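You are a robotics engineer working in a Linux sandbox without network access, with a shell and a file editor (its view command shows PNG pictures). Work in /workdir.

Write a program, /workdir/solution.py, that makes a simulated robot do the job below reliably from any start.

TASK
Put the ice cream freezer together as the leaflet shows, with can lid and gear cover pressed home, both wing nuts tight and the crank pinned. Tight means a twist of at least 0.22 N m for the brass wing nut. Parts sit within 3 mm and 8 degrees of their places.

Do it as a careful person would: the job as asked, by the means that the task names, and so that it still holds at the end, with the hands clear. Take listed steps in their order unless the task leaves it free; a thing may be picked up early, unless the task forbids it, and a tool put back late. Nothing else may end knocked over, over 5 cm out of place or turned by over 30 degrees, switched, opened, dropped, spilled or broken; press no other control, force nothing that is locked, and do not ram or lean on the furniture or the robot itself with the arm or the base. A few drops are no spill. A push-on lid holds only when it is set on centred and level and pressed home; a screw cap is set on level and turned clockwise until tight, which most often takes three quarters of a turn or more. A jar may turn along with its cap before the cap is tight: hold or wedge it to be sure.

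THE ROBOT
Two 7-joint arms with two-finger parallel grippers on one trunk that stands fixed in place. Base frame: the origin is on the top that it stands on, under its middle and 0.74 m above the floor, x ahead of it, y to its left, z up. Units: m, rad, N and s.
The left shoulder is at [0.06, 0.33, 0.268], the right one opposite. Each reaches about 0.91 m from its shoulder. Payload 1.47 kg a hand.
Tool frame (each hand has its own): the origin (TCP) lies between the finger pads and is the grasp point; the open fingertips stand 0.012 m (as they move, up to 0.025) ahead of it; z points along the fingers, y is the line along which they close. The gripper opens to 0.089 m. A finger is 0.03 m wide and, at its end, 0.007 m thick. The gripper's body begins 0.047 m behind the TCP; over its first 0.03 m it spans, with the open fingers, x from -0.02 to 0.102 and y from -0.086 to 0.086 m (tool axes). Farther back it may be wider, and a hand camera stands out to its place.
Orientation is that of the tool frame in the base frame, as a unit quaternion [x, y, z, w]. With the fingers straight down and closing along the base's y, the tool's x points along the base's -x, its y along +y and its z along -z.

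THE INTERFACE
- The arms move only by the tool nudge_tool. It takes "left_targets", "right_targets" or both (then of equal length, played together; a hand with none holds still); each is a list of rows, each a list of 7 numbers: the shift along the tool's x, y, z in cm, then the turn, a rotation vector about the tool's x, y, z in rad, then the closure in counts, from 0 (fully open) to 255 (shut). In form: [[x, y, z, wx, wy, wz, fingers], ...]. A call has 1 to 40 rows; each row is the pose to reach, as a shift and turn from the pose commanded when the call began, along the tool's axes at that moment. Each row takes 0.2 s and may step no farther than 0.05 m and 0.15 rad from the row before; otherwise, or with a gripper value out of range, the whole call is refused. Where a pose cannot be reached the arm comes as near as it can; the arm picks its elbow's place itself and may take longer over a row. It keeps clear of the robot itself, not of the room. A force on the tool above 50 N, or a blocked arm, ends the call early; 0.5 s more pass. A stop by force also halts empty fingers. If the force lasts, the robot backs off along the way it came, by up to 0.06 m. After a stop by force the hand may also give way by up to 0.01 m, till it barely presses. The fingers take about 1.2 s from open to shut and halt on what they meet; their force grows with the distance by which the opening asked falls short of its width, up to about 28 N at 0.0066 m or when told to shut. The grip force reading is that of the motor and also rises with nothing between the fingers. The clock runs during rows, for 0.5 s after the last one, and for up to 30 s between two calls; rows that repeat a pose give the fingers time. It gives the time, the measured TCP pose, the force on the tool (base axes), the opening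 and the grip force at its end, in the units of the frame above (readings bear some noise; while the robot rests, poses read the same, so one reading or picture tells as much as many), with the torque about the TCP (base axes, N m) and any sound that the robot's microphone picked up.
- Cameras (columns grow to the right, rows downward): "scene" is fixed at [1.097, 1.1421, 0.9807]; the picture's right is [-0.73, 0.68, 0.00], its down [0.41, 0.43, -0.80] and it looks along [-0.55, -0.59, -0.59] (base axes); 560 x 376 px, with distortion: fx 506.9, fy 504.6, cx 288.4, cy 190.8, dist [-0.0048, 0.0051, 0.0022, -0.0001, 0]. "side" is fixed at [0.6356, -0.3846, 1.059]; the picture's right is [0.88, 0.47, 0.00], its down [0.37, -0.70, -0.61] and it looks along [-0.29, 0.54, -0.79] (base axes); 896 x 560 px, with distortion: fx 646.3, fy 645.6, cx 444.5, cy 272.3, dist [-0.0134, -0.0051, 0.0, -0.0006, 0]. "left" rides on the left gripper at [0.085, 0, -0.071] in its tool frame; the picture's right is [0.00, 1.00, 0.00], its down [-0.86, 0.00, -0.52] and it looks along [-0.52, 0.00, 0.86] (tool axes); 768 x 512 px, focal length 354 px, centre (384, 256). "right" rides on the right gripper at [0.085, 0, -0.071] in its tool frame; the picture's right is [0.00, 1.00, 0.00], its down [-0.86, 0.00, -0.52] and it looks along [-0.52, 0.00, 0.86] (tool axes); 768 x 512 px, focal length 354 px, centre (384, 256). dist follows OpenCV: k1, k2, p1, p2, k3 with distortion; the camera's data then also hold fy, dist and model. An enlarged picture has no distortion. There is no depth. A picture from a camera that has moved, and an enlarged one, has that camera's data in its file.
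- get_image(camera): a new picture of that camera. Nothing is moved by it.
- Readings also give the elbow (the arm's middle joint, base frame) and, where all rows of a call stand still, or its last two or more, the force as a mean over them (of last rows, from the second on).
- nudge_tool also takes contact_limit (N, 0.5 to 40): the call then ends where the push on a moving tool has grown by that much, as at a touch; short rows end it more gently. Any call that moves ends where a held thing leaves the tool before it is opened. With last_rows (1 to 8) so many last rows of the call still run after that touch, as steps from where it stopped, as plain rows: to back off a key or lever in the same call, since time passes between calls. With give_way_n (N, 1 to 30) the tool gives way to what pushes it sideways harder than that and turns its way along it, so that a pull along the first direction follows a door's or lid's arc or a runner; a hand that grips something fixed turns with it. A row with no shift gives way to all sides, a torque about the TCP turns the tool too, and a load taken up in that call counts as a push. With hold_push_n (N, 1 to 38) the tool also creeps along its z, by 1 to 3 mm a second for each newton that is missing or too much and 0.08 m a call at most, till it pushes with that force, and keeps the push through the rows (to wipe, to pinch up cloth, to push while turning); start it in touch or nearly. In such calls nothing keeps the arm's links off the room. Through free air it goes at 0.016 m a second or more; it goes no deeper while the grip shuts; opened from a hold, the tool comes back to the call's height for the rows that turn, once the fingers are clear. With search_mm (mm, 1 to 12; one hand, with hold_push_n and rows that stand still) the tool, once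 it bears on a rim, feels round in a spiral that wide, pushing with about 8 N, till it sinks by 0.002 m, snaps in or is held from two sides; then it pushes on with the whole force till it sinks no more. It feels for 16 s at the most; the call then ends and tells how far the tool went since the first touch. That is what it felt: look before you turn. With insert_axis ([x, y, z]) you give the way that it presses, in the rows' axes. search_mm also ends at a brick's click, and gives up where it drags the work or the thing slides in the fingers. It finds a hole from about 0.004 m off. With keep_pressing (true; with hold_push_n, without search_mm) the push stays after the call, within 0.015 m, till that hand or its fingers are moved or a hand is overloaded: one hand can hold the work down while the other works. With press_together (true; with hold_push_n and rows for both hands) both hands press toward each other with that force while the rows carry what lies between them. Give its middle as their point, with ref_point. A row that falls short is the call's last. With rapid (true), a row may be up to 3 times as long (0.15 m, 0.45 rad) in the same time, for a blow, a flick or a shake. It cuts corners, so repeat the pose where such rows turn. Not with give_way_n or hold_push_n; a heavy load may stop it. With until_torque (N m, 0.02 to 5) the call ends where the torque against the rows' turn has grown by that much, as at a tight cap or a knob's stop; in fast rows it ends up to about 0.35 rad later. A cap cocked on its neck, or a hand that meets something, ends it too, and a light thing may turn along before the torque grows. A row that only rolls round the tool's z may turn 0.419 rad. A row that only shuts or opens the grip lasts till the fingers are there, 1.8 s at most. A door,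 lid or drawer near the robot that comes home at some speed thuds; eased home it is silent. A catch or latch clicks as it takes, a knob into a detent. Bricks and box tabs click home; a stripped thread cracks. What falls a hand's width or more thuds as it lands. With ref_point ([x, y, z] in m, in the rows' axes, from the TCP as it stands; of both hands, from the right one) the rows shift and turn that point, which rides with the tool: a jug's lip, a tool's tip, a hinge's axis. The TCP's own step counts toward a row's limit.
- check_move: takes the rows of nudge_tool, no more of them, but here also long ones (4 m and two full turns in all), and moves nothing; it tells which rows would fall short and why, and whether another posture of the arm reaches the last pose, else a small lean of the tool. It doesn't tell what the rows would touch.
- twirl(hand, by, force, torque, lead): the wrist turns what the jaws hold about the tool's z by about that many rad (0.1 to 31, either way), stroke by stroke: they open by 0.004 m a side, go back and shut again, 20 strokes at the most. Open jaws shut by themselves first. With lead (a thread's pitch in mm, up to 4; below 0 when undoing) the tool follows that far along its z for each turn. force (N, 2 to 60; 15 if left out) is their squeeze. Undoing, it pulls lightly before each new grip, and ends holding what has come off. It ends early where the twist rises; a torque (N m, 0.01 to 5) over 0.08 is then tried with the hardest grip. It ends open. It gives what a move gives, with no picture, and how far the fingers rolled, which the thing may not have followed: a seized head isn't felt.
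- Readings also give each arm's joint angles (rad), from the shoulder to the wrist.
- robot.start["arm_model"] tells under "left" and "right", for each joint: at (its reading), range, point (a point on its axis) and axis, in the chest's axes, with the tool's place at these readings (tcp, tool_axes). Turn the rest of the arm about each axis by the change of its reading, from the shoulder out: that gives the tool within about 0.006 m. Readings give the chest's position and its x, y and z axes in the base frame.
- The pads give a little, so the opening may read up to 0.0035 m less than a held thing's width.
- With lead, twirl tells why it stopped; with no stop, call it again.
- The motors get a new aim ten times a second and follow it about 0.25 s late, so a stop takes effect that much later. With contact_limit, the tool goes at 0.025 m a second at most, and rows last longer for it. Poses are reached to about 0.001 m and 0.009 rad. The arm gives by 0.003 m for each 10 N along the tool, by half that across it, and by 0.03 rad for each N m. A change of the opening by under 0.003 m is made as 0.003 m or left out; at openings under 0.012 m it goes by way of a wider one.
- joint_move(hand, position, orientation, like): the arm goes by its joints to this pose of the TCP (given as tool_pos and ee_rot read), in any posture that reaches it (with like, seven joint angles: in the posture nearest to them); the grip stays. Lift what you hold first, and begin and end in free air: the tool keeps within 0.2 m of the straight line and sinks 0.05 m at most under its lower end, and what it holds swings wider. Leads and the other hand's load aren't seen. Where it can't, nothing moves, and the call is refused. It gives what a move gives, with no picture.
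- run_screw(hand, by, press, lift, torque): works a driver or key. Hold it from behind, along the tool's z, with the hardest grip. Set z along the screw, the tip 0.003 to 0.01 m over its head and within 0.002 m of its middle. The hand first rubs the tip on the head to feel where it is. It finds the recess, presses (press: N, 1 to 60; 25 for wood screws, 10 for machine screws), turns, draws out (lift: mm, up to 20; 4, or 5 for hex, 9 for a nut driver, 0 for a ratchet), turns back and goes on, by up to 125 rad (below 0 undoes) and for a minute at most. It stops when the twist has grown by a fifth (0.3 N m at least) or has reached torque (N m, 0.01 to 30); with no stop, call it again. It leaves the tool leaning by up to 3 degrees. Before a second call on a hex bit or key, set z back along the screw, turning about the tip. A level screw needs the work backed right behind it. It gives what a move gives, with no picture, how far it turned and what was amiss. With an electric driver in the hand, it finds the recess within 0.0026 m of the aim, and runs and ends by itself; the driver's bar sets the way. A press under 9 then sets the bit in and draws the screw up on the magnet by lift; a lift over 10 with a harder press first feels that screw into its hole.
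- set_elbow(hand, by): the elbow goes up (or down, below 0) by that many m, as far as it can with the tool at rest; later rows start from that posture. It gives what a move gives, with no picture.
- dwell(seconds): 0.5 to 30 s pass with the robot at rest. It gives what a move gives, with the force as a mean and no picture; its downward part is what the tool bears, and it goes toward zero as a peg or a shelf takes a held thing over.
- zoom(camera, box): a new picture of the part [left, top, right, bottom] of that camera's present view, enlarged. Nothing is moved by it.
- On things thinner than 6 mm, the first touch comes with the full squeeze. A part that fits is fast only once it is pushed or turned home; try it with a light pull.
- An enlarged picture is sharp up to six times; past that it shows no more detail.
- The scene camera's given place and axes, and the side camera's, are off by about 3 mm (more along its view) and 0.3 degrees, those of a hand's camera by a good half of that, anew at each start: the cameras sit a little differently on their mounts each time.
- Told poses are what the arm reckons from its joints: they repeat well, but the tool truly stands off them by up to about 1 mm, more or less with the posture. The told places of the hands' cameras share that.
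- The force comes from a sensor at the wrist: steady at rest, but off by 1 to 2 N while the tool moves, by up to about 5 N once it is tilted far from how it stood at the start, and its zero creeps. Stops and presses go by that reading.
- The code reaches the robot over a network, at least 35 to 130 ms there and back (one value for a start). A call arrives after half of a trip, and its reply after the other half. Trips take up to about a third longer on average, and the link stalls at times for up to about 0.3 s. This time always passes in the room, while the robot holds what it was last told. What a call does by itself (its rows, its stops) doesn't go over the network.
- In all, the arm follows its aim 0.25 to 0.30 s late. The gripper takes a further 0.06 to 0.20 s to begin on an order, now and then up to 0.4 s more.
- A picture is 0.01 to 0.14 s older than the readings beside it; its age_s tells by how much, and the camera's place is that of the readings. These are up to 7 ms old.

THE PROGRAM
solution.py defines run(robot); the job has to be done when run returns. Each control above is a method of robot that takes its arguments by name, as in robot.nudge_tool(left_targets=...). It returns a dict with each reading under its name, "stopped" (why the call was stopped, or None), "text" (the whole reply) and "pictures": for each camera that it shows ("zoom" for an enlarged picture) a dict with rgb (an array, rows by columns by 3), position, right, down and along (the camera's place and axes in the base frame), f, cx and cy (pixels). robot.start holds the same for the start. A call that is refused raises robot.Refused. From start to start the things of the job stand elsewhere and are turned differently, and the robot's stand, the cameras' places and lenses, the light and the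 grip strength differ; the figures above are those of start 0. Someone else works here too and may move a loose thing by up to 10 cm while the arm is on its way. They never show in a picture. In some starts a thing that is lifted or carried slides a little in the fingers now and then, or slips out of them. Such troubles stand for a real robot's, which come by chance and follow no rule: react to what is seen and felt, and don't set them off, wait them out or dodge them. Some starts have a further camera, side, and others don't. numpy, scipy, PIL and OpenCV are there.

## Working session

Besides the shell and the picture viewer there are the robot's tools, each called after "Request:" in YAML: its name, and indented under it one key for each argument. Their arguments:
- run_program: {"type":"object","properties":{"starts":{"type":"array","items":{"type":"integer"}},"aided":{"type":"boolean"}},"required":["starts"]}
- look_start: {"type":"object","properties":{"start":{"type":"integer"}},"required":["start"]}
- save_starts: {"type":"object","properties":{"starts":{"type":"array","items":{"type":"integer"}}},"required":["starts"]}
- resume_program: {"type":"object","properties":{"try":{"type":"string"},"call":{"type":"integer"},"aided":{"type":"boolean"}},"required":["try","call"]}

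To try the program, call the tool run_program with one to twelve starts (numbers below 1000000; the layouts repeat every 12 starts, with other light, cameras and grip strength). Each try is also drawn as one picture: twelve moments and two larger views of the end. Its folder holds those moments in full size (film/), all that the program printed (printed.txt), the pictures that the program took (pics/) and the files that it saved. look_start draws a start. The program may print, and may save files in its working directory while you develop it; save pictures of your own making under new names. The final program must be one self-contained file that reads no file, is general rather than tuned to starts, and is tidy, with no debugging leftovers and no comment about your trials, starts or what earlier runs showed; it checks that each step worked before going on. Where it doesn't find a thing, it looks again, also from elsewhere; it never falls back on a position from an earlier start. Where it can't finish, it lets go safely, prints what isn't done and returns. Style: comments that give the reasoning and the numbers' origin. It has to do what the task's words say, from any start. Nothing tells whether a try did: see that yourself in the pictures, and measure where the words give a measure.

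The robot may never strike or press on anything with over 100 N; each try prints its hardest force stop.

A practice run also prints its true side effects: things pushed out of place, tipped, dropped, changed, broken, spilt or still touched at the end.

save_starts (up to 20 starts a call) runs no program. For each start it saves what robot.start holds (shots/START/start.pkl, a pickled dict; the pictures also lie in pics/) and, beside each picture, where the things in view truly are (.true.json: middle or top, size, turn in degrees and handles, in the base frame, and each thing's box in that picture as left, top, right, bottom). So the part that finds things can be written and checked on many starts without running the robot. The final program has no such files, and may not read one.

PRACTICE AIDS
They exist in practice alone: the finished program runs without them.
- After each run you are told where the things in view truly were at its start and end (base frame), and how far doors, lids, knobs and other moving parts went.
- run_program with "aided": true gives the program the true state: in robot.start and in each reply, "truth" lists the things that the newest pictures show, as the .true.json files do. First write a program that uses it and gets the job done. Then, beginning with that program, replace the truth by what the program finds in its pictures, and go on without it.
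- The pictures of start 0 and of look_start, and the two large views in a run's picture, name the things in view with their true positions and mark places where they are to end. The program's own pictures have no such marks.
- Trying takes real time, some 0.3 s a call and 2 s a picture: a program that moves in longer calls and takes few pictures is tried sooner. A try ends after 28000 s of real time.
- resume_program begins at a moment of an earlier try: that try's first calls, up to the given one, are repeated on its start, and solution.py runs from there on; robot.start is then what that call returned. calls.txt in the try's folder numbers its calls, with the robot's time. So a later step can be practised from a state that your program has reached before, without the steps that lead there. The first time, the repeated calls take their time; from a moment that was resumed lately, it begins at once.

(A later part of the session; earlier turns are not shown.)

```bash
cd /workdir && cat src/e_hand.py
```

```text
# ---------------------------------------------------------------------------
# Moving and looking
# ---------------------------------------------------------------------------

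def counts(width):
    """The closure for an opening, from the gripper's own readings."""
    return float(np.interp(width, (0, .0187, .030, .0439, .0668, OPEN), (255, 201, 169, 128, 64, 0)))


class Arm:
    """One arm with its hand and camera."""

    def __init__(self, job, side):
        self.job, self.side = job, side
        self.chain = Chain(job.robot.start, side)
        self.other = None
        self.aim = self.pose                # the pose last commanded: rows count from it
        self.closure = counts(self.width)
        self.mount = MOUNT
        self.held = None                    # name of the part in the hand
        self.hold = None                    # its pose in the tool frame
        self.grip = None                    # the grip by which it was taken
        self.source = None                  # where it was taken from
        self.swings = 0                     # how often it has swung in the fingers since
        self.rest = self.joints             # the posture in which it waits for the other arm

    def read(self, name):
        return np.array(self.job.state[f'{self.side}_{name}'])

    @property
    def pose(self):
        T = move(*self.read('tool_pos'))
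        T[:3, :3] = Rotation.from_quat(self.read('ee_rot')).as_matrix()
        return T

    @property
    def joints(self):
        return self.read('joint angles')

    @property
    def width(self):
        return min(max(float(self.read('width')), 0), OPEN)

    @property
    def force(self):
        return self.read('wrist_force')

    @property
    def twist(self):
        """The torque on the hand about the upright: positive where it turns something clockwise."""
        return self.read('ft_torque')[2]

    def swept(self, yaw):
        """How far the downright hand has turned clockwise since its x pointed to yaw."""
        return (yaw - heading(self.aim[:3, 0]) + 1) % (2 * math.pi) - 1

    def room(self, without=(), parked=False):
        """The room for the hand as it is; parked counts on the other arm being parked."""
        things = [(SHAPES[name], T) for name, T in self.job.places.items() if name not in (*without, self.held)]
        room = Room(self, things, self.other.rest if parked else self.other.joints)
        return room.holding(self.width, SHAPES.get(self.held), self.hold)

    def _settle(self, aim):
        """Note what is commanded now: aim, unless the tool has ended clearly elsewhere."""
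        off = inv(aim) @ self.pose
        # The arm gives by 0.3 mm for each N, and by 0.03 rad for each N m.
        near = (norm(off[:3, 3]) < .0025 + .00035 * norm(self.force)
                and norm(rotvec(off)) < .025 + .035 * norm(self.read('ft_torque')))
        self.aim = aim if near else self.pose

    def _check_load(self):
        if self.held and self.width < self.grip.width - .0045:
            name = self.held
            self.job.call('dwell', seconds=1)           # the fingers shut on what is left between them
            if self.width > .0015:
                self.grip = replace(self.grip, width=self.width, spare=.02, final=False)
                raise Trouble(f'the {name} has slipped in the fingers')
            self.held = None
            self.job.places[name] = self.pose @ self.hold
            raise Lost(name)

    def play(self, poses, **options):
        """Go through poses, one row each; returns the reply."""
        for first in range(0, len(poses), 40):
            steps = [inv(self.aim) @ T for T in poses[first:first + 40]]
            rows = [[*map(float, T[:3, 3] * 100), *map(float, rotvec(T)), self.closure] for T in steps]
            reply = self.job.call('nudge_tool', **{f'{self.side}_targets': rows}, **options)
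            if reply['stopped'] or 'hold_push_n' in options:
                self.aim = self.pose
                break
            self._settle(poses[first:first + 40][-1])
        self._check_load()
        return reply

    def glide(self, *goals, step=.03, spin=.12, **options):
        """Go straight through the goals, in rows of at most step (m) and spin (rad)."""
        return self.play(line([self.aim, *goals], min(step, .015) if self.held else step, spin), **options)

    def jaws(self, width):
        self.closure = counts(width)
        if self.play([self.aim])['stopped']:    # as when a part settles between the pads
            self.play([self.aim])

    def travel(self, goal):
        """Bring the arm to the posture goal through free air."""
        shunned = []
        for attempt in range(8):
            # The robot may settle on a neighbouring posture; asking a third time would not change that.
            off = inv(self.pose) @ self.chain.pose(goal)
            if attempt > 1 and norm(off[:3, 3]) < .005 and norm(rotvec(off)) < .05:
                return
            way = self.room().route(self.joints, goal, shunned)
            if way is None:
                break
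            for a, b in zip(way, way[1:]):
                try:
                    if not (self._carry if self.held else self.swing)(a, b):
                        break
                except NoWay:               # the robot has its own idea of what is too near to itself
                    shunned += [(self.joints + b) / 2, b]
                    break
            else:
                return
        raise NoWay(f'the {self.side} arm finds no free way')

    def swing(self, a, b):
        """One straight way in joint space, in pieces that the robot takes as they are."""
        T = self.chain.pose(b)
        path = self.chain.balls(np.linspace(a, b, 9))[1][:, :3, 3]
        bow = norm(path - np.linspace(path[0], path[-1], 9)).max()
        if bow > .1 or path[:, 2].min() < path[[0, -1], 2].min() - .025:
            return self.swing(a, (a + b) / 2) and self.swing((a + b) / 2, b)
        reply = self.job.call('joint_move', hand=self.side, position=T[:3, 3].tolist(), like=b.tolist(),
                              orientation=Rotation.from_matrix(T[:3, :3]).as_quat().tolist())
        self._settle(T)
        self._check_load()
        if reply['stopped']:
            raise Trouble(f'the {self.side} arm was stopped on its way: {reply["stopped"]}')
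        return np.abs(self.joints - b).max() < .15

    def _carry(self, a, b):
        """The same way with a load: slowly, by rows. These let the elbow drift, so it is set right now and then."""
        tools = self.chain.balls(np.linspace(a, b, 21))[1]
        pace = max(max(norm(B[:3, 3] - A[:3, 3]) / .018, norm(rotvec(inv(A) @ B)) / .08) for A, B in zip(tools, tools[1:]))
        way = np.linspace(a, b, int(max(20 * pace, np.abs(b - a).max() / .1)) + 2)[1:]
        room, rows, posture, off = self.room(), [], self.joints, 0
        for k, planned in enumerate(way, 1):
            posture = self.chain.solve(self.chain.pose(planned), posture[None], 6)[0][0]
            gap, meant = room.arm_gap(np.array([posture, planned]))
            astray = np.abs(posture - planned - off).max() > .15 or gap < min(meant, .02) - .005
            rows += [] if astray else [self.chain.pose(planned)]
            if astray or k == len(way):
                if rows and self.play(rows)['stopped']:
                    raise Trouble(f'the {self.side} arm was stopped on its way')
                if (astray or np.abs(self.joints - planned).max() > .05) and not self.swing(self.joints, planned):
                    if np.abs(self.joints - planned).max() > .35 or room.arm_gap(self.joints[None])[0] < .01:
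                        return False
                rows, posture, off = [], self.joints, self.joints - planned
        return True

    def picture(self, points=None, rim=.006):
        """A view from the hand camera; given points, one enlarged to show them and a rim round them."""
        if points is None:
            picture = self.job.call('get_image', camera=self.side)['pictures'][self.side]
        else:
            lens = self.job.robot.start['pictures'][self.side]
            size = np.array(lens['rgb'].shape[1::-1])
            p = apply(inv(self.pose @ self.mount), np.atleast_2d(points))
            depth = np.maximum(p[:, 2:], .03)
            pixels, extra = lens['f'] * p[:, :2] / depth + (lens['cx'], lens['cy']), lens['f'] * rim / depth
            low, high = np.clip((pixels - extra).min(0), 0, size), np.clip((pixels + extra).max(0), 0, size)
            half = size / 2 * np.clip(((high - low) / size).max(), 1 / 6, 1)
            if half[0] > .45 * size[0]:
                return self.picture()
            middle = np.clip((low + high) / 2, half, size - half)
            window = [int(round(x)) for x in (*(middle - half), *(middle + half))]
            picture = self.job.call('zoom', camera=self.side, box=window)['pictures']['zoom']
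        return self.view(self.pose, picture)

    def view(self, tool, picture=None):
        """The camera's view with the tool at a pose; without a picture it only tells what would be seen."""
        view = View(picture or self.job.robot.start['pictures'][self.side], tool @ self.mount)
        view.blockers = [(hand_shape(round(self.width, 3)), tool)]
        view.robot = np.r_[TRUNK, self.other.body(), self.body()[:len(self.chain.link)][self.chain.link < 5]]
        return view

    def body(self):
        """The arm and its hand as balls."""
        hand = hand_balls(self.width)
        return np.r_[np.c_[self.chain.balls(self.joints[None])[0][0], self.chain.radii],
                     np.c_[apply(self.pose, hand[:, :3]), hand[:, 3]]]

    def things(self, tool, without):
        """The shapes and poses of all things but one, with the tool at a pose."""
        places = {**self.job.places, **({self.held: tool @ self.hold} if self.held else {})}
        return [(SHAPES[name], T) for name, T in places.items() if name != without]

    def calibrate(self):
        """Find how the camera truly sits on the hand from the outline of the open fingers."""
        fingers = FingerLines()
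        views = [self.picture(apply(self.pose, lines.reshape(-1, 3))) for lines in (fingers.ends[:4], fingers.ends[4:])]
        for view in views:
            view.place(self.mount)
            view.blockers, view.robot = [], view.robot[:0]
        # The mount is off by some 1 mm across the view, 2 mm along it and 2 mrad.
        T, quality = fit(fingers, np.eye(4), views, (.0012, .0012, .0025, .002, .002, .002), axes=MOUNT[:3, :3])
        if quality.mean() > .5:
            self.mount = inv(T) @ self.mount
        return quality.mean() > .5
```

```bash
cd /workdir && cat src/f_parts.py src/g_plan.py
```

```text
# ---------------------------------------------------------------------------
# How each part rests, how it may be held and where it belongs
# ---------------------------------------------------------------------------

def pointing(yaw, lean=0.0):
    """Fingers down, the camera on the side that yaw points to; lean swings the hand to that side."""
    return turn(EZ * yaw) @ turn(EY * lean) @ turn(EX * math.pi)


def at(x=0, y=0, z=0, about=EZ, by=0):
    """A pose from mm and degrees."""
    return move(x * MM, y * MM, z * MM) @ turn(about * by * DEG)


def turns(count):
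    return [at(by=360 * k / count) for k in range(count)]


def lowest(name, T):
    """The height of a thing's lowest point at the pose T."""
    return apply(T, SHAPES[name].corners)[:, 2].min()


def proof(name):
    """The quality from which a fit is believed. Right ones reach 0.5 to 0.9, but wood stands out less on the table."""
    return .32 if name in ('tub', 'dasher') else .41


def resting(name, *poses):
    """The poses, each lowered onto the table."""
    return [move(z=-lowest(name, T)) @ T for T in poses]


def tipped(name, *angles):
    """Rests of a round part with its axis so many degrees off upright and its x side up."""
    return resting(name, *(at(about=EY, by=-angle) for angle in angles))


def perches(name, level):
    """Poses of a part on something uneven at that height: each of its rests, and for a long part also aslant."""
    middle = SHAPES[name].middle
    slants = (0, -.25, .25, -.5, .5, -.8, .8) if name == 'dasher' else (0,)
    return [displaced(T, np.r_[level * EZ, slant * EY], apply(T, middle)) for T in PARTS[name].rests for slant in slants]


@dataclass(eq=False)
class Grip:
    pose: np.ndarray                # of the tool, in the part's frame
    width: float                    # of the part between the fingers
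    spare: float                    # how much wider they open to take it
    final: bool                     # whether it can be fitted like this
    cost: float


def grips(point, yaw, leans, width, reach=0, shift=0, spare=16, final=False, cost=0.0):
    """Grips on point (a pose) from above, leaning toward yaw, with the camera on either side.

    The fingertips pass the point by reach, and their middle line passes it shift to the side (mm).
    """
    slide = move(shift * MM, 0, reach * MM - fingertip(width * MM))
    return [Grip(point @ pointing(yaw * DEG, lean * DEG) @ slide @ roll, width * MM, spare * MM, final, cost)
            for lean in leans for roll in turns(2)]


def cornered(point, yaw, leans, width, depth, **more):
    """Leaning grips on something low: the lowest corner of the 30 mm wide pads lies depth under the point."""
    return [grip for lean in leans for grip in grips(point, yaw, [lean], width, depth * math.cos(lean * DEG),
                                                     depth * math.sin(lean * DEG) - 15 * np.sign(lean), **more)]


def hub(floor, width):
    """Grips on an upright round part, down to floor: straight to fit it, leaning to fetch it from a tight spot."""
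    return (grips(at(z=floor), 0, [0], width, final=True)[:1]
            + cornered(at(z=floor + 7), 0, [25, 50], width, 7, cost=.5))


@dataclass
class Part:
    rests: list                     # poses in which it lies still on the table
    twins: list                     # turns that leave it as it is
    grips: list
    base: str = None                # the thing that it is fitted to
    seats: list = None              # where it may end, in the frame of that thing
    way_in: np.ndarray = None       # from its seat back to where it is clear of the others
    entry: float = None             # how far before its seat it has to be in line
    marks: list = None              # groups of points on the base to aim by, one picture each
    threaded: bool = False          # whether it has to find the dasher's shaft first
    slack: float = .002             # how far short of its seat a light push may leave it
    rights: float = 0.0             # from what tilt (degrees) it safely falls back on its foot


def anyhow(x, y, z):
    """A seat in which the part may be turned any way."""
    return [at(x, y, z) @ T for T in turns(12)]


def circle(x, y, z, radius):
    return np.array([(at(x, y, z) @ T @ at(radius))[:3, 3] for T in turns(8)])


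def stud(x):
    return np.r_[circle(x, 0, 220, 6), circle(x, 0, 211, 12)]


def nut(x):
    """It is turned by its hub, and stood up by its wing tips.

    It lies on the side of its hub, where it may roll until a wing touches, or on both wings.
    After a fall it may also stand on their tips.
    """
    sides = [at(about=EX, by=90), at(about=EX, by=119)]
    hands = grips(at(z=2.5), 0, [0], 18, final=True)[:1] + cornered(at(z=8), 0, [30], 18, 5.5, cost=.5)
    for side, depth in zip(sides, (8.5, 4.9)):
        hands += grips(at(z=17) @ inv(side), -90, [0], 47.5, depth, 6, spare=12)
        hands += cornered(at(z=15.5) @ inv(side), -90, [70, 62], 47.5, depth, spare=12)
        hands += cornered(at(z=17) @ inv(side), -90, [25, -25, -60], 47.5, depth, spare=12, cost=.5)
    rests = UPRIGHT + resting('nut', *sides, sides[0] @ at(by=-17), sides[0] @ at(by=17), at(about=EX, by=180))
    return Part(rests, turns(2), hands, 'tub', anyhow(x, 0, 209.7), .03 * EZ, .0097, [stud(x)], slack=.012, rights=28)


def lying_nut(name, T):
    return name in NUTS and abs(T[2, 2]) < .7 and lowest(name, T) < .004


def unrolled(name, T):
    """The pose from which grips on a thing at T are reckoned: on a nut that has rolled, the jaws stay level."""
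    return T @ turn(EZ * -math.atan(T[2, 0] / T[2, 1])) if lying_nut(name, T) else T


def lowered(name, T, grip, tool):
    """The fingertips keep 1 mm off the table, but a nut's lower wing may end 4 mm over it and needs their all."""
    height = Room.height(hand_balls(grip.width), tool)
    return move(z=-height if lying_nut(name, T) else max(.001 - height, 0)) @ tool


def bites(name, T, grip, tool):
    """Whether the pads would pass both wing tips, if it is a lying nut."""
    if not lying_nut(name, T):
        return True
    x, _, z = apply(inv(lowered(name, T, grip, tool)) @ T, [(-.0239, 0, .0171), (.0239, 0, .0171)]).T
    return min(.015 - np.abs(x).max(), fingertip(grip.width) - z.max()) > .0009


RIM = .19               # the height of the tub's rim
TIGHT = .31             # N m: the 0.22 that are asked for, and what the reading may be off by
WINGS_CLEAR = .056      # the opening at which the fingers pass round a nut's wings
PRESSED, NUTS = ('lid', 'cover'), ('nut 1', 'nut 2')
UPRIGHT = [at()]
ROUND = turns(12)
HANDLE = at(0, 48, -80, EX, -90)
STUDS, CAN_RIM, HOUSING = [stud(-106), stud(106)], [circle(0, 0, 156, 48)], [circle(0, 0, 33, 30)]
SHAFT_END = circle(0, 0, 206, 6)
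SQUARE = [np.r_[circle(0, 127, 27, 9), circle(0, 112, 33, 9)]]
PARTS = {
    'tub': Part(UPRIGHT, [at()], [grip for yaw in (45, 67.5, 112.5, 135, 225, 247.5, 270, 292.5, 315)
                                  for grip in grips(at(by=yaw - 90) @ at(0, 87, 170, EX, -4), 0, [0], 10.5, spare=24)]),
    # The can is wider than the jaws open, so it is taken by its wall, or lying by a chord over its axis.
    'can': Part(tipped('can', 0, 90), ROUND, grips(at(0, 45.3, 132), 0, [0], 5.5, spare=20, final=True)
                + grips(at(0, 45.3, 140), 0, [-20, 20], 5.5, 8, spare=20, cost=1)
                + grips(at(z=72), 0, [90], 87.4, -20, spare=1.4, cost=3),
                'tub', anyhow(0, 0, 24), .205 * EZ, .18, STUDS),
    # The dasher is fitted by its shaft, with its blades in the camera's view, and shifted on the table by two of
    # its blades. The more the shaft runs across the pads, the less it swings between them.
    'dasher': Part(resting('dasher', at(about=EY, by=90) @ at(by=45)), turns(4),
                   [grips(at(z=184), 45, [lean], 8.5, 12, spare=20, final=True, cost=cost)[0]
                    for lean, cost in ((35, 5), (46, 1), (56, 0), (66, .5))]
                   + grips(at(z=85), 45, [65, 90, 115], 63.2, -12),
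                   'can', anyhow(0, 0, 4), .21 * EZ, .151, CAN_RIM),
    'lid': Part(UPRIGHT, ROUND, hub(14, 28), 'can', anyhow(0, 0, 146), .09 * EZ, .064, CAN_RIM, True, .005),
    # The frame weighs 4 N, with its middle 23 mm toward the tube. It would swing in a grip on the round housing,
    # and does on the tube unless the pads touch that over their whole width, which they do up to a lean of 12 degrees.
    'frame': Part(UPRIGHT, [at()], grips(at(0, 46, 12.5), 90, [0], 21.6, spare=8, final=True)
                  + grips(at(0, 46, 15), 90, [12], 21.6, spare=8, final=True, cost=2.5)
                  + [grip for x in (-47, 47) for grip in grips(at(x, 0, 1.5), 0, [0], 25.8, spare=12, final=True, cost=5)],
                  'tub', [at(z=200)], .06 * EZ, .034, STUDS, True),
    'nut 1': nut(-106),
    'nut 2': nut(106),
    # Only the thin first 11 mm of the fingers fit into the housing beside the gear's hub.
    # Gear and cover lie on rim and hub when they have fallen over, and are then taken across the rim.
    'gear': Part(tipped('gear', 0, 122), ROUND, hub(17.5, 20)[:1] + hub(8.5, 20)[1:]
                 + grips(at(z=3), 0, [85, 105, 123], 45.2, 5),
                 'frame', anyhow(0, 0, 10), .05 * EZ, .024, HOUSING, True, rights=50),
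    'cover': Part(tipped('cover', 0, 138), ROUND, hub(19.5, 16.5) + grips(at(z=10), 0, [95, 115, 135], 60.2, 5),
                  'frame', anyhow(0, 0, 26), .03 * EZ, .006, HOUSING, slack=.003, rights=50),
    # The crank is stood up by its handle, so that its hub can then be taken by the sides. It is shifted by its arm.
    'crank': Part(resting('crank', at(about=EX, by=84.8),
                          *(at(about=EY, by=87.5 * side) @ at(by=3 * side) for side in (1, -1))),
                  [at()], grips(at(), 90, [65], 23.7, 1, -3, final=True)
                  + grips(at(), 90, [45], 23.7, -1, -4, final=True, cost=.5)
                  + [grip for yaw in (0, 180) for lean, reach, shift in ((45, 4, 6), (65, 4, 2), (90, 9, 0))
                     for grip in grips(HANDLE, yaw, [lean], 23, reach, shift)]
                  + [grip for side in (90, -90) for grip in cornered(at(0, 2.4, -42, EY, side), 0, [0, -30, 30], 6.6, 8)],
                  'frame', [at(0, 109, 20.3)], .052 * EY, .036, SQUARE, slack=.003),
    # The fingertips have to stay above the crank's hub, 6 mm over the shaft. A pin that has
    # fallen over is hard to stand up again, so it is then fitted in the grip that takes it up.
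    'pin': Part(tipped('pin', 0, 86), ROUND, grips(at(z=30.5), 0, [0], 12.2, final=True)[:1]
                + cornered(at(z=35), 0, [22, 45], 12.2, 6, final=True, cost=1)
                + cornered(at(0, 0, 35, EY, 90), 180, [60, 48], 12.2, 4.8, final=True, cost=2)
                + cornered(at(0, 0, 31, EY, 90), 180, [0, -30], 12.2, 4.8),
                'frame', anyhow(0, 126.6, 4.2), .04 * EZ, .0221, SQUARE, slack=.004),
}
ORDER = [name for name in PARTS if name != 'tub']
PARTS['leaflet'], PARTS['block'] = Part(UPRIGHT, [at()], []), Part(UPRIGHT, turns(4), [])

# The order of the search, large things first so that they can be masked, and the least score
# of each: some two thirds of what it scores in plain view, and more than other things reach.
LEAST = {'tub': 1, 'can': 1.4, 'leaflet': .8, 'frame': 1.1, 'lid': 1.3, 'dasher': .85, 'crank': 1.1,
         'cover': 1.2, 'gear': 1.15, 'nut 1': .65, 'nut 2': .65, 'pin': .45, 'block': 1.45}


# ---------------------------------------------------------------------------
# Planning: which hand takes a part how, and where it changes its grip
# ---------------------------------------------------------------------------

BACK = .07          # from this far behind a grip the camera has it in the middle of its picture

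# One arm's visit to a pose of the part: from posture, the tool goes straight to tool.
Visit = namedtuple('Visit', 'cost arm grip posture tool')


def best(visits):
    return min(filter(None, visits), key=lambda visit: visit.cost, default=None)


def cheapest(ways):
    return min(ways, key=FIRST, default=None)


class Planner:
    """Plans the moves of one part among the things as they stand now."""

    def __init__(self, job, name):
        self.job, self.name = job, name
        self.part, self.shape = PARTS[name], SHAPES[name]
        self.rooms = {arm: arm.room([name], parked=True) for arm in job.arms}
        self.known = {}

    def _visit(self, arm, grip, tool, spare, way_in, picking, least=.0005, stroke=0.0):
        """The empty hand comes or goes along its own z, the full one along way_in, at least least off all things."""
        room = self.rooms[arm]
        empty = [tool @ move(z=-BACK), tool]
        full = [tool, move(*way_in) @ tool]
        turning = [tool @ turn(EZ * stroke * share) for share in (0, .5, 1)] if stroke else [tool]
        shut = room.holding(grip.width)
        if shut.hand_gap([tool], -.001 if picking else -.002)[0] < 0:
            return None
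        # The table's height is known better than any thing's place, hence 0.012 m to its credit.
        wide = room.holding(grip.width + spare)
        gap = min(wide.hand_gap(line(empty, .012, 1) + line(turning, 1, .3), -.012).min(),
                  shut.hand_gap(line(full, .012, 1), -.012).min())
        if gap < least:
            return None
        poses = empty + full[1:] if picking else full[::-1] + turning[1:] + [turning[-1] @ move(z=-.05)]
        found = wide.postures(poses, arm.joints)
        if found is None:
            return None
        # What has gone wrong before is tried again only for want of anything else.
        failures = sum(arm is other and norm(rotvec(inv(tool) @ T)) < .3 and norm(tool[:3, 3] - T[:3, 3]) < .03
                       for other, T in self.job.failures)
        # An upper arm that leans far back swings the shoulder to and fro beside the tub with every stroke.
        swaying = max(-1.1 - found[2][1], 0) if stroke else 0
        cost = found[0] + grip.cost + 3 * max(1 - gap / .012, 0) ** 2 + 10 * (failures + swaying)
        return Visit(cost, arm, grip, found[1], tool)

    def take(self, arm, grip, T):
        tools = [unrolled(self.name, T) @ twin @ grip.pose for twin in self.part.twins]
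        return best(self._visit(arm, grip, tool, grip.spare, self.job.way_out(self.name, T), True)
                    for tool in tools if bites(self.name, T, grip, tool))

    def _eased(self, T, grip):
        """The tool's pose for letting go of the part at T. With a flat hand, one that rights itself is left tilted."""
        tool = T @ grip.pose
        lean = math.acos(np.clip(-tool[2, 2], -1, 1))
        if T[2, 2] < .99 or lean < 55 * DEG:
            return tool
        away = unit(tool[:3, 2] * (1, 1, 0))
        corners = apply(T, self.shape.corners)
        foot = ((corners[corners[:, 2] < .001] - T[:3, 3]) @ away).max()
        tilt = min(self.part.rights * DEG, lean - 40 * DEG)
        return displaced(tool, np.r_[0, 0, 0, tilt * np.cross(EZ, away)], T[:3, 3] + foot * away)

    def lay(self, arm, grip, T):
        """Setting the part down on the table at T."""
        room = self.rooms[arm].holding(grip.width, self.shape, inv(grip.pose))
        tools = [self._eased(T @ twin, grip) for twin in self.part.twins[::6 if self.part.twins is ROUND else 1]]
        return best(self._visit(arm, grip, tool, grip.spare, .04 * EZ, False, least=.008)
                    for tool in tools if room.hand_gap([tool], -1)[0] > .008)

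    def seat(self, arm, grip):
        """Fitting the part."""
        base = self.job.places[self.part.base]
        way_in, stroke = base[:3, :3] @ self.part.way_in, math.pi if self.name in NUTS else 0.0
        return best(self._visit(arm, grip, base @ T @ grip.pose, .003, way_in, False, stroke=stroke)
                    for T in self.part.seats)

    def _once(self, method, *arguments):
        key = method, *(x.tobytes() if isinstance(x, np.ndarray) else x for x in arguments)
            self.known[key] = method(*arguments)

    def stops(self, T):
        """Poses on the table at which the part may wait for a new grip: where it lay, at T, then on open spots."""
        here = apply(T, self.shape.middle) * (1, 1, 0)
        here += self.job.inward(self.name, here)            # what falls off the table is gone for good
        rests = [rest for rest in self.part.rests if rest[2, 2] > -.9]      # nothing is stood on its head
        poses = [yaw @ move(*-apply(rest, self.shape.middle) * (1, 1, 0)) @ rest for yaw in turns(12) for rest in rests]
        poses.sort(key=lambda pose: norm(rotvec(pose @ inv(T))))
        return [move(*spot) @ pose for spot in [here] + self.job.spots(self.name, here) for pose in poses]

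    def hops(self, T, count):
        """The cheapest way found from T to the seat in count hops: (cost, first take, its end), or None."""
        pairs = [(arm, grip) for arm in self.job.arms for grip in self.part.grips]
        if count > 1:
            return self.relay(list(filter(None, (self._once(self.take, *pair, T) for pair in pairs))), count)
        ends = filter(None, (self._once(self.seat, arm, grip) for arm, grip in pairs if grip.final))
        both = [(self._once(self.take, end.arm, end.grip, T), end) for end in ends]
        return cheapest((take.cost + end.cost, take, None) for take, end in both if take)

    def relay(self, takes, count):
        """The same for a way that begins with one of the takes and ends its first hop on the table."""
        ways, takes = [], sorted(takes, key=lambda take: take.cost)[:8]
        for stop in self.waiting if takes else ():
            for take in takes:
                end = self._once(self.lay, take.arm, take.grip, stop)
                rest = end and self._once(self.hops, stop, count - 1)
                if rest:
                    # The grips that cannot fit the part are the least secure, so their ways should be short.
                    far = norm(end.tool[:3, 3] - take.tool[:3, 3]) + .15 * norm(rotvec(inv(end.tool) @ take.tool))
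                    ways.append((take.cost + end.cost + rest[0] + 6 * far, take, stop))
                if end:
                    break
            if len(ways) >= (8 if count == self.depth else 2):
                break
        return cheapest(ways)

    def fits(self):
        """Whether any hand could fit the part."""
        return any(self._once(self.seat, arm, grip) for arm in self.job.arms for grip in self.part.grips if grip.final)

    def plan(self):
        """The first hop of a good way: its cost, how to take the part, and where to set it down (None: its seat)."""
        T, ways = self.job.places[self.name], []
        self.waiting = self.stops(T)
        for self.depth in (1, 2, 3) if self.fits() else ():
            ways += filter(None, [self.hops(T, self.depth)])
            if ways and cheapest(ways)[0] < 5 * self.depth + 6:
                break
        return cheapest(ways)

    def put_by(self, arm, grip):
        """Where to set down the part that arm holds in this grip: best where it can go on from, else anywhere."""
        self.waiting = self.stops(arm.source)
        for self.depth in (2, 3):
            way = self.relay([Visit(0, arm, grip, arm.joints, arm.pose)], self.depth)
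            if way:
                return way[2]
        # Failing that it is let go leaning, with the hand as much more upright as it takes.
        for share in (0, .25, .5, .75, 1):
            for stop in self.waiting:
                fingers = (stop @ grip.pose)[:3, 2]
                spin = share * math.acos(np.clip(-fingers[2], -1, 1)) * unit(np.cross(EZ, fingers))
                T = resting(self.name, displaced(stop, np.r_[0, 0, 0, spin], apply(stop, self.shape.middle)))[0]
                if self.lay(arm, grip, T):
                    return T
        raise Trouble(f'the {self.name} cannot be set down as it is held')

    def rough_grips(self, T):
        """Grips from all sides, low over the table, on whatever of the part at T then lies between the pads."""
        points = apply(T, self.shape.cloud()[0])
        low = points[points[:, 2] < .025]
        cells = np.unique(np.round((low - apply(T, self.shape.middle))[:, :2] / .04), axis=0, return_inverse=True)[1]
        for cell in set(cells.ravel()):
            point = move(*low[cells.ravel() == cell].mean(0)[:2], .008)
            for grip in (grip for yaw in range(0, 360, 30) for grip in cornered(point, yaw, [0, 30, 55], 20, 7)):
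                x, y, z = apply(inv(grip.pose), points).T
                y = y[(np.abs(x) < .013) & (np.abs(y) < .05) & (-.01 < z) & (z < fingertip(.02) - .002)]
                if len(y) > 10 and np.ptp(y) < OPEN - .015:
                    tool = grip.pose @ move(y=(y.min() + y.max()) / 2)
                    yield Grip(inv(T) @ tool, np.ptp(y), .014, False, 30 / len(y))

    def drag(self):
        """How to draw the part into the open in a rough grip: (cost, visit, shift), or None."""
        T, ways = self.job.places[self.name], []
        shifts = np.array([U[:3, 0] * size for U in turns(12) for size in (.05, .1)])
        merits = self.job.openness(self.name, apply(T, self.shape.middle) * (1, 1, 0) + shifts)
        rough = list(self.rough_grips(T))
        for arm in self.job.arms:
            whole = arm.room(parked=True)
            takes = [self._visit(arm, grip, T @ grip.pose, grip.spare, .002 * EZ, True) for grip in rough
                     if whole.holding(grip.width + grip.spare).hand_gap([T @ grip.pose], -1)[0] > .002]
            for take in sorted(filter(None, takes), key=FIRST)[:6]:
                room = self.rooms[arm].holding(take.grip.width, self.shape, inv(take.grip.pose))
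                least = min(room.hand_gap([take.tool], -1)[0] - .001, .004)
                for k in np.argsort(-merits)[:np.sum(merits > -9)]:
                    end = move(*shifts[k]) @ take.tool
                    poses = [take.tool @ move(z=-BACK), take.tool, end, end @ move(z=-BACK)]
                    if (room.hand_gap(line(poses[1:], .01, 1), -1).min() > least
                            and room.postures(poses, take.posture, take.posture)):
                        ways.append((take.cost - 100 * merits[k], take, shifts[k]))
                        break
        return cheapest(ways)
```

```bash
cd /workdir && cat src/h_job.py
```

```text
# ---------------------------------------------------------------------------
# The job
# ---------------------------------------------------------------------------

# Points on the table and camera places from which each hand sees its half of the reachable table.
LOOKOUTS = {'right': [((.33, -.1), (.4, -.17, .55)), ((.15, .1), (.24, .05, .55)), ((.38, .2), (.45, .15, .58))],
            'left': [((.45, .42), (.45, .42, .52)), ((.22, .62), (.28, .64, .5))]}


class Job:
    def __init__(self, robot):
        self.robot, self.state = robot, robot.start
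        self.moved = False                  # whether the last call moved an arm
        self.snaps = 0                      # how many push fits were heard to go home
        self.places = {}                    # the poses of the things
        self.lost = {}                      # the last poses of things that have to be looked for
        self.assembly = ['tub']             # the tub and what is fitted to it
        self.failures = []                  # arms with the tool poses at which something went wrong
        self.table = None                   # its four sides
        self.walls = [(EX, -.14)]           # until they are known, nothing low goes far behind the feet
        self.home = self.stand = None       # where the tub was found, and where it stands for the work
        self.arms = self.left, self.right = Arm(self, 'left'), Arm(self, 'right')
        self.left.other, self.right.other = self.right, self.left

    def call(self, name, **arguments):
        try:
            reply = getattr(self.robot, name)(**arguments)
        except self.robot.Refused as refusal:
            raise NoWay(f'the robot refuses a call: {refusal}') from None
        if 'left_tool_pos' in reply:
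            self.state = reply
        self.moved = name in ('joint_move', 'nudge_tool')
        self.snaps += any(row.startswith('heard') and 'snap' in row for row in reply['text'].splitlines())
        return reply

    # -- what is known of the scene ----------------------------------------

    def note(self, name, T):
        """Note a thing's pose. What is fitted together moves along, level."""
        if name in self.assembly and name in self.places:
            before = self.places[name]
            step = np.r_[T[:3, 3] - before[:3, 3], rotvec(T @ inv(before)) * EZ]
            for other in self.assembly:
                self.places[other] = displaced(self.places[other], step, before[:3, 3])
        # A round part that has fallen over is reckoned with its x side up, as its grips are.
        if PARTS[name].twins is ROUND and abs(T[2, 2]) < .9:
            T = T @ turn(EZ * math.atan2(T[2, 1], T[2, 0]))
        self.places[name] = T

    def note_table(self, table):
        """The table stands in a corner of the railing, with its back and its left end against it."""
        feet = np.array([arm.chain.foot for arm in self.arms])
        # Its sides are measured to 0.015 m, but none can be under an arm's foot.
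        self.walls = [(side[:3], min(side[3] + .015, (feet @ side[:3]).min() - .07)) for side in table[[0, 3]]]
        self.table = table

    def inward(self, name, points):
        """For a part at points, the shifts that leave it 0.05 m of table on all sides to roll on."""
        return np.clip(SHAPES[name].radius + .05 - inside(self.table, points), 0, None) @ self.table[:, :3]

    def openness(self, name, points):
        """How good points on the table are for a part to wait at: clear of things and in easy reach (-9: not at all)."""
        things = np.concatenate([apply(T, SHAPES[other].cloud()[0][::5]) for other, T in self.places.items()
                                 if other != name] + [TRUNK[:5, :3]]) * (1, 1, 0)
        free = cKDTree(things).query(points)[0] - SHAPES[name].radius
        reach = np.min([norm(points - arm.chain.foot) for arm in self.arms], 0)
        merit = np.minimum(free, .1) - .5 * np.clip(np.abs(reach - .38) - .08, 0, 1)
        return np.where((free > .02) & (reach > .2) & (norm(self.inward(name, points)) == 0), merit, -9)

    def spots(self, name, near, count=5):
        """The best open spots near a point."""
        grid = np.mgrid[-.2:.9:.02, -.6:.9:.02, 0:1].reshape(3, -1).T
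        merit = self.openness(name, grid) - .12 * norm(grid - near)
        spots = []
        while len(spots) < count and merit.max() > -9:
            spots.append(grid[merit.argmax()])
            merit[norm(grid - spots[-1]) < .12] = -9
        return spots

    def off_seat(self, name, T):
        """How far a part at T is before its seat along its way in, how far beside that way, and how far askew."""
        part = PARTS[name]
        T, middle = inv(self.places[part.base]) @ T, SHAPES[name].middle
        off, way = apply(T, middle) - apply(part.seats[0], middle), unit(part.way_in)
        askew = norm(rotvec(T)) if len(part.seats) == 1 else math.acos(np.clip(T[2, 2], -1, 1))
        return off @ way, norm(np.cross(off, way)), askew

    def seated(self, name):
        """Whether a part sits in its place. Fully in, it has a mm of play; the rest is for the measure's errors."""
        short, beside, askew = self.off_seat(name, self.places[name])
        return abs(short) < .0025 and beside < .0035 and askew < 6 * DEG

    def way_out(self, name, T):
        """The shift that frees a part at T: up from the table, or back out of its seat."""
        part = PARTS[name]
        if part.base in self.places:
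            short, beside, _ = self.off_seat(name, T)
            if beside < .02 and -.01 < short < norm(part.way_in):
                return self.places[part.base][:3, :3] @ (part.way_in - short * unit(part.way_in))
        return .04 * EZ

    def choose_rests(self, swing=0.0):
        """Waiting postures: upper arm upright, hand high on the arm's own side.

        The shoulders bulge on one side. The left one's bulge points off the tub; swing turns them further.
        """
        for arm in self.arms:
            mirror = arm.chain.mirror
            out = heading(self.table[0, :3]) - mirror * 60 * DEG if arm is self.left else -30 * DEG
            shoulder = heading(self.places['tub'][:3, 3] - arm.chain.foot) - 10 * DEG if arm is self.left else out
            for angle in (shoulder, shoulder + swing):
                rest = np.array([mirror * angle, -.15, mirror * (out - angle), 1.6, 0, 1.5, 0])
                if angle == shoulder or (abs(rest[2]) < 2.9 and arm.room().arm_gap(rest[None])[0] > .005):
                    arm.rest = rest

    def park(self, arm):
        if np.abs(arm.joints - arm.rest).max() > .15:
            arm.travel(arm.rest)

    # -- finding things ----------------------------------------------------

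    def fixed_views(self):
        """Enlarged quarters of the fixed cameras' pictures; unlike the whole ones they are undistorted."""
        views = []
        for camera in sorted(set(self.robot.start['pictures']) - {'left', 'right'}):
            height, width = self.robot.start['pictures'][camera]['rgb'].shape[:2]
            for u, v in ((0, 0), (.45, 0), (0, .45), (.45, .45)):
                window = [int(x) for x in (u * width, v * height, (u + .55) * width, (v + .55) * height)]
                view = View(self.call('zoom', camera=camera, box=window)['pictures']['zoom'])
                # From over a metre away, 3 mm and 0.3 degrees put things some 8 mm off.
                view.robot, view.trust = np.r_[TRUNK, self.left.body(), self.right.body()], .2
                views.append(view)
        return views

    def face(self, arm, point, eye):
        """Bring the hand's camera to eye, looking at point; returns whether the arm can get there."""
        along = unit(np.subtract(point, eye))
        camera = move(*eye) @ turn(np.cross(-EZ, along) / np.sinc(math.acos(-along[2]) / math.pi)) @ turn(EX * math.pi)
        room = arm.room() if arm.held else arm.room().holding(OPEN)
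        tools = [camera @ roll @ inv(arm.mount) for roll in turns(8)]
        found = [room.postures([tool], arm.joints) for tool in tools if room.hand_gap([tool])[0] > .03]
        for _, posture, _ in sorted(filter(None, found), key=FIRST)[:2]:
            with contextlib.suppress(NoWay):
                arm.travel(posture)
                if not arm.held and arm.width < OPEN - .003:
                    arm.jaws(OPEN)
                return True
        return False

    def look_round(self, arm):
        return [arm.picture() for point, eye in LOOKOUTS[arm.side] if self.face(arm, (*point, 0), eye)]

    def candidates(self, name, views, low=(-.2, -.6), high=(.9, .9), level=0.0, doubt=1.0):
        """Where the views show a thing that rests at the height level, the likeliest pose first.

        With a doubt under 1, finds pass that only a closer look can settle.
        """
        shape, part = SHAPES[name], PARTS[name]
        own = (self.assembly if name in self.assembly else [name]) + [arm.held for arm in self.arms]
        things = [(SHAPES[other], T) for other, T in self.places.items() if other not in own]
        taken = [apply(T, other.middle) for other, T in things if other.radius < .07] + [9 * EZ]
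        rests = [move(z=self.places[name][2, 3])] if name in self.assembly[1:] else part.rests
        shift, rated, unmasked = max(shape.radius / 22, .004), [], views
        views, spread = [view.among(things) for view in views], (shift, shift, .001, .01, .01, .08)
        if level:                           # what has fallen onto the tub lies on rims and brackets of several heights
            rests, spread = perches(name, level), (shift, shift, .007, .12, .12, .08)
        # The leaflet stands before the white railing, from which only its print tells it.
        table, check = (self.table, printed) if name == 'leaflet' else (None, painted)
        for score, T in search(shape, rests, part.twins, unmasked if level else views, low, high, table):
            if score > doubt * LEAST[name] and norm(apply(T, shape.middle) - taken).min() > .02:
                some = clearest(shape, T, views, 3)
                T, quality = fit(shape, T, some, spread, count=120)
                paint = max(check(shape, T, some), check(shape, T, views))      # glare may bleach the nearest
                if some and quality.mean() > .25 and (paint > .45 * doubt or name == 'block'):
                    rated.append((score / 2 + quality.mean() + paint, T))
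        poses = [T for _, T in sorted(rated, key=FIRST, reverse=True)]
        if name == 'tub':                   # only its pad tells its two ways round apart
            pad = Shape(('steel', PAD))
            poses = [max((T @ twin for twin in turns(2)), key=lambda T: painted(pad, T, views)) for T in poses]
        return poses

    def detect(self, name, views, *area, **options):
        """Search the views for a thing and note its place; returns whether it was found."""
        for T in self.candidates(name, views, *area, **options):
            self.note(name, T)
            return True
        return False

    def survey(self):
        """Find the things, and draw the tub away from the left arm before that arm stirs."""
        for arm in self.arms:
            arm.calibrate()
        views = self.fixed_views() + [arm.picture() for arm in self.arms] + self.look_round(self.right)
        self.note_table(table_sides(views))
        for name in LEAST:
            self.detect(name, views)
        if 'tub' not in self.places:
            self.find('tub')
        views = [view.among([(SHAPES['tub'], self.places['tub'])]) for view in views]
        self.home, self.stand = self.places['tub'], self.tub_move()
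        self.slide_tub([self.right])
        self.choose_rests()
        self.park(self.right)
        views += self.look_round(self.left)
        self.note_table(table_sides(views))
        # With all views the search is made afresh; a first find stays only if its place is left over.
        first, self.places = self.places, {'tub': self.places['tub']}
        for name in list(LEAST)[1:]:
            self.detect(name, views)
        for name, T in first.items():
            if name not in self.places and all(norm(T[:3, 3] - U[:3, 3]) > .025 for U in self.places.values()):
                self.places[name] = T
        self.lost = {name: None for name in ORDER if name not in self.places}

    def find(self, name):
        """Look for a thing in its seat if it was over that, round its last place, then all over the table."""
        last = self.lost.get(name)
        near = last is not None and (self.find_in_seat(name, last) or self.find_near(name, last))
        if not near and not self.find_anywhere(name):
            raise Impasse(f'the {name} is not to be seen')
        self.lost.pop(name, None)

    def find_lost(self, *names):
        for name in [name for name in self.lost if name in names]:
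            self.find(name)

    def landmark(self):
        """The thing that best tells where the freezer stands: the frame hides much of the tub."""
        return 'frame' if 'frame' in self.assembly else 'tub'

    def by_distance(self, point):
        return sorted(self.arms, key=lambda arm: norm(arm.pose[:3, 3] - point))

    def over_tub(self, T):
        """Whether something at T is where it may touch the tub's top or fall onto it."""
        return T[2, 3] > .02 and norm(T[:2, 3] - self.places['tub'][:2, 3]) < .2

    def find_in_seat(self, name, last):
        part = PARTS[name]
        if name in self.assembly:
            return self.examine(name, [last])
        if part.base not in self.assembly or not self.over_tub(last):
            return False
        seats = part.seats[:max(len(part.seats) // len(part.twins), 1)]
        return self.examine(name, [self.places[part.base] @ move(*unit(part.way_in) * short) @ T
                                   for T in seats for short in (0, min(part.entry, .008))])

    def find_near(self, name, last):
        """Look from more and more sides; what is moved by a hand or falls mostly stays within 0.2 m."""
        middle, views = apply(last, SHAPES[name].middle) * (1, 1, 0), []
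        levels = [0, RIM] if name not in self.assembly and self.over_tub(last) else [0]
        height = .36 + (RIM if name in self.assembly else SHAPES[name].middle[2] + levels[-1] / 2)
        for arm in self.by_distance(middle):
            self.park(arm.other)
            for side in (0, -EX, -EY, EX, EY):
                if self.face(arm, middle, middle + .13 * side + height * EZ):
                    views.append(arm.picture())
                    for level in levels if len(views) > 1 else ():
                        found = self.candidates(name, views[-3:], middle - .2, middle + .2, level)
                        if found and self.examine(name, found[:1]):
                            return True
        return False

    def find_anywhere(self, name):
        views = self.fixed_views()
        for arm in self.arms:
            self.park(arm.other)
            views += self.look_round(arm)
        tried = []
        for T in self.candidates(name, views, doubt=.7):
            if len(tried) < 4 and all(norm(T[:3, 3] - U[:3, 3]) > SHAPES[name].radius for U in tried):
                if self.examine(name, [T]):
                    return True
                tried.append(T)
        return False

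    def close_views(self, name, T):
        """An arm and its two close views of a thing at T, from different sides."""
        shape = SHAPES[name]
        middle = apply(T, shape.middle)
        open_side = heading(middle - self.places.get('tub', T)[:3, 3])
        for arm in self.by_distance(middle):
            self.park(arm.other)
            views = []
            for side in (30, -30, 90, -90, 150, -150):
                eye = middle + (.17 + 1.2 * shape.radius) * unit(.45 * turn(EZ * (open_side + side * DEG))[:3, 0] + EZ)
                if len(views) < 2 and self.face(arm, middle, eye):
                    views.append(self.snap(arm, apply(T, shape.corners), .025))
            if views:
                break
        return arm, views

    def examine(self, name, guesses):
        """Look closely whether a thing lies as one of the guesses has it, and note how; returns whether it does."""
        arm, views = self.close_views(name, guesses[0])
        if views and name not in self.assembly and abs(lowest(name, guesses[0])) < .003:
            middle = apply(guesses[0], SHAPES[name].middle)
            guesses = guesses + self.candidates(name, [view for view, _ in views], middle - .025, middle + .025)[:1]
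        T, quality = max((self.refine(arm, name, T, views, .003) for T in guesses), key=lambda found: found[1])
        if quality > max(proof(name), .4):
            self.note(name, T)
        return quality > max(proof(name), .4)

    # -- making room -------------------------------------------------------

    def slide_tub(self, arms):
        """Slide the tub by its rim to where it should stand for the work."""
        for _ in range(3):
            now = self.places['tub']
            planner = Planner(self, 'tub')
            both = [[planner.take(arm, grip, T) for T in (now, self.stand)] for arm in arms for grip in planner.part.grips]
            visit = best(a._replace(cost=a.cost + b.cost) for a, b in both if a and b)
            if visit is None or np.allclose(now, self.stand, atol=.005):
                return
            try:
                arm = visit.arm
                if arm.other in arms:
                    self.park(arm.other)
                self.fetch('tub', visit)
                arm.glide(self.stand @ inv(arm.hold), step=.004, spin=.03, contact_limit=25)
                self.release(arm, visit.grip.spare)
                self.locate(arm, self.landmark(), .005)
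                return
            except Trouble as trouble:
                self.recover(trouble)
                self.find_lost(*self.assembly)
                if norm(self.places['tub'][:3, 3] - now[:3, 3]) > .05:      # then it was not the robot's doing
                    self.home, self.stand = self.places['tub'], self.tub_move()

    def mind_tub(self):
        """The light tub creeps under the work; slide it back before it is out of place."""
        off, crept = inv(self.home) @ self.places['tub'], inv(self.stand) @ self.places['tub']
        if (norm(off[:3, 3]) > .046 or norm(rotvec(off)) > 25 * DEG) and norm(crept[:3, 3]) < .05:
            self.slide_tub(self.arms)

    def tub_move(self):
        """Where the tub should stand so that the shoulders and a turning hand clear its studs.

        The shoulder's bulge sweeps 0.135 m round the foot at a wing nut's height, and the wings
        add 0.024 m. The move stays within the 0.05 m and 30 degrees that count as in place.
        """
        tub, feet = self.places['tub'], np.array([arm.chain.foot for arm in self.arms])
        others = {name: apply(T, SHAPES[name].cloud()[0]) for name, T in self.places.items() if name != 'tub'}
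        points = np.concatenate([*others.values(), [9 * EX]])
        # The tub's wall widens by 1 in 15 from a radius of 0.083 m.
        walls = .083 + points[:, 2] / 15
        handles = np.array([apply(T, PARTS[name].grips[0].pose[:3, 3] if name == 'dasher' else SHAPES[name].middle)
                            for name, T in self.places.items() if name in ORDER] + [9 * EX])

        def rate(step, spin):
            T = move(*step) @ tub @ turn(EZ * spin)
            gaps = [(norm((points - tub[:3, 3] - share * step)[:, :2]) - walls).min() for share in (0, .5, 1)]
            ends = apply(T, [(-.106, 0, 0), (.106, 0, 0), (0, .14, 0)])
            tight = np.clip((.168, .168, .19) - norm(ends[:, None] - feet).min(1), 0, 1).sum()
            crowded = np.clip(.17 - norm((handles - T[:3, 3])[:, :2]), 0, 1)
            effort = .05 * norm(step) + .01 * abs(spin) + .008 * bool(norm(step) or spin)
            return tight + 6 * crowded @ crowded + effort + (min(gaps) < min(.008, gaps[0])), T

        rated = [rate(size * T[:3, 0], spin * DEG) for size in (0, .015, .03, .04) for T in turns(18 if size else 1)
                 for spin in (0, -10, 10, -20, 20)]
        goals = [T for cost, T in sorted(rated, key=FIRST)[:30] if cost < 1]
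        return next((T for T in goals if self.nuts_in_reach(T)), goals[0])

    def nuts_in_reach(self, tub):
        """Whether a hand could turn each of the nuts, were the tub at that pose."""
        trial = copy.copy(self)
        trial.places = {name: T for name, T in self.places.items() if name not in ORDER}
        trial.places.update(tub=tub, frame=tub @ PARTS['frame'].seats[0])
        trial.arms = trial.left, trial.right = copy.copy(self.left), copy.copy(self.right)
        for arm, other in zip(trial.arms, trial.arms[::-1]):
            arm.job, arm.other = trial, other
        trial.choose_rests()
        return all(any(Planner(trial, name).seat(arm, PARTS[name].grips[0]) for arm in trial.arms) for name in NUTS)
```

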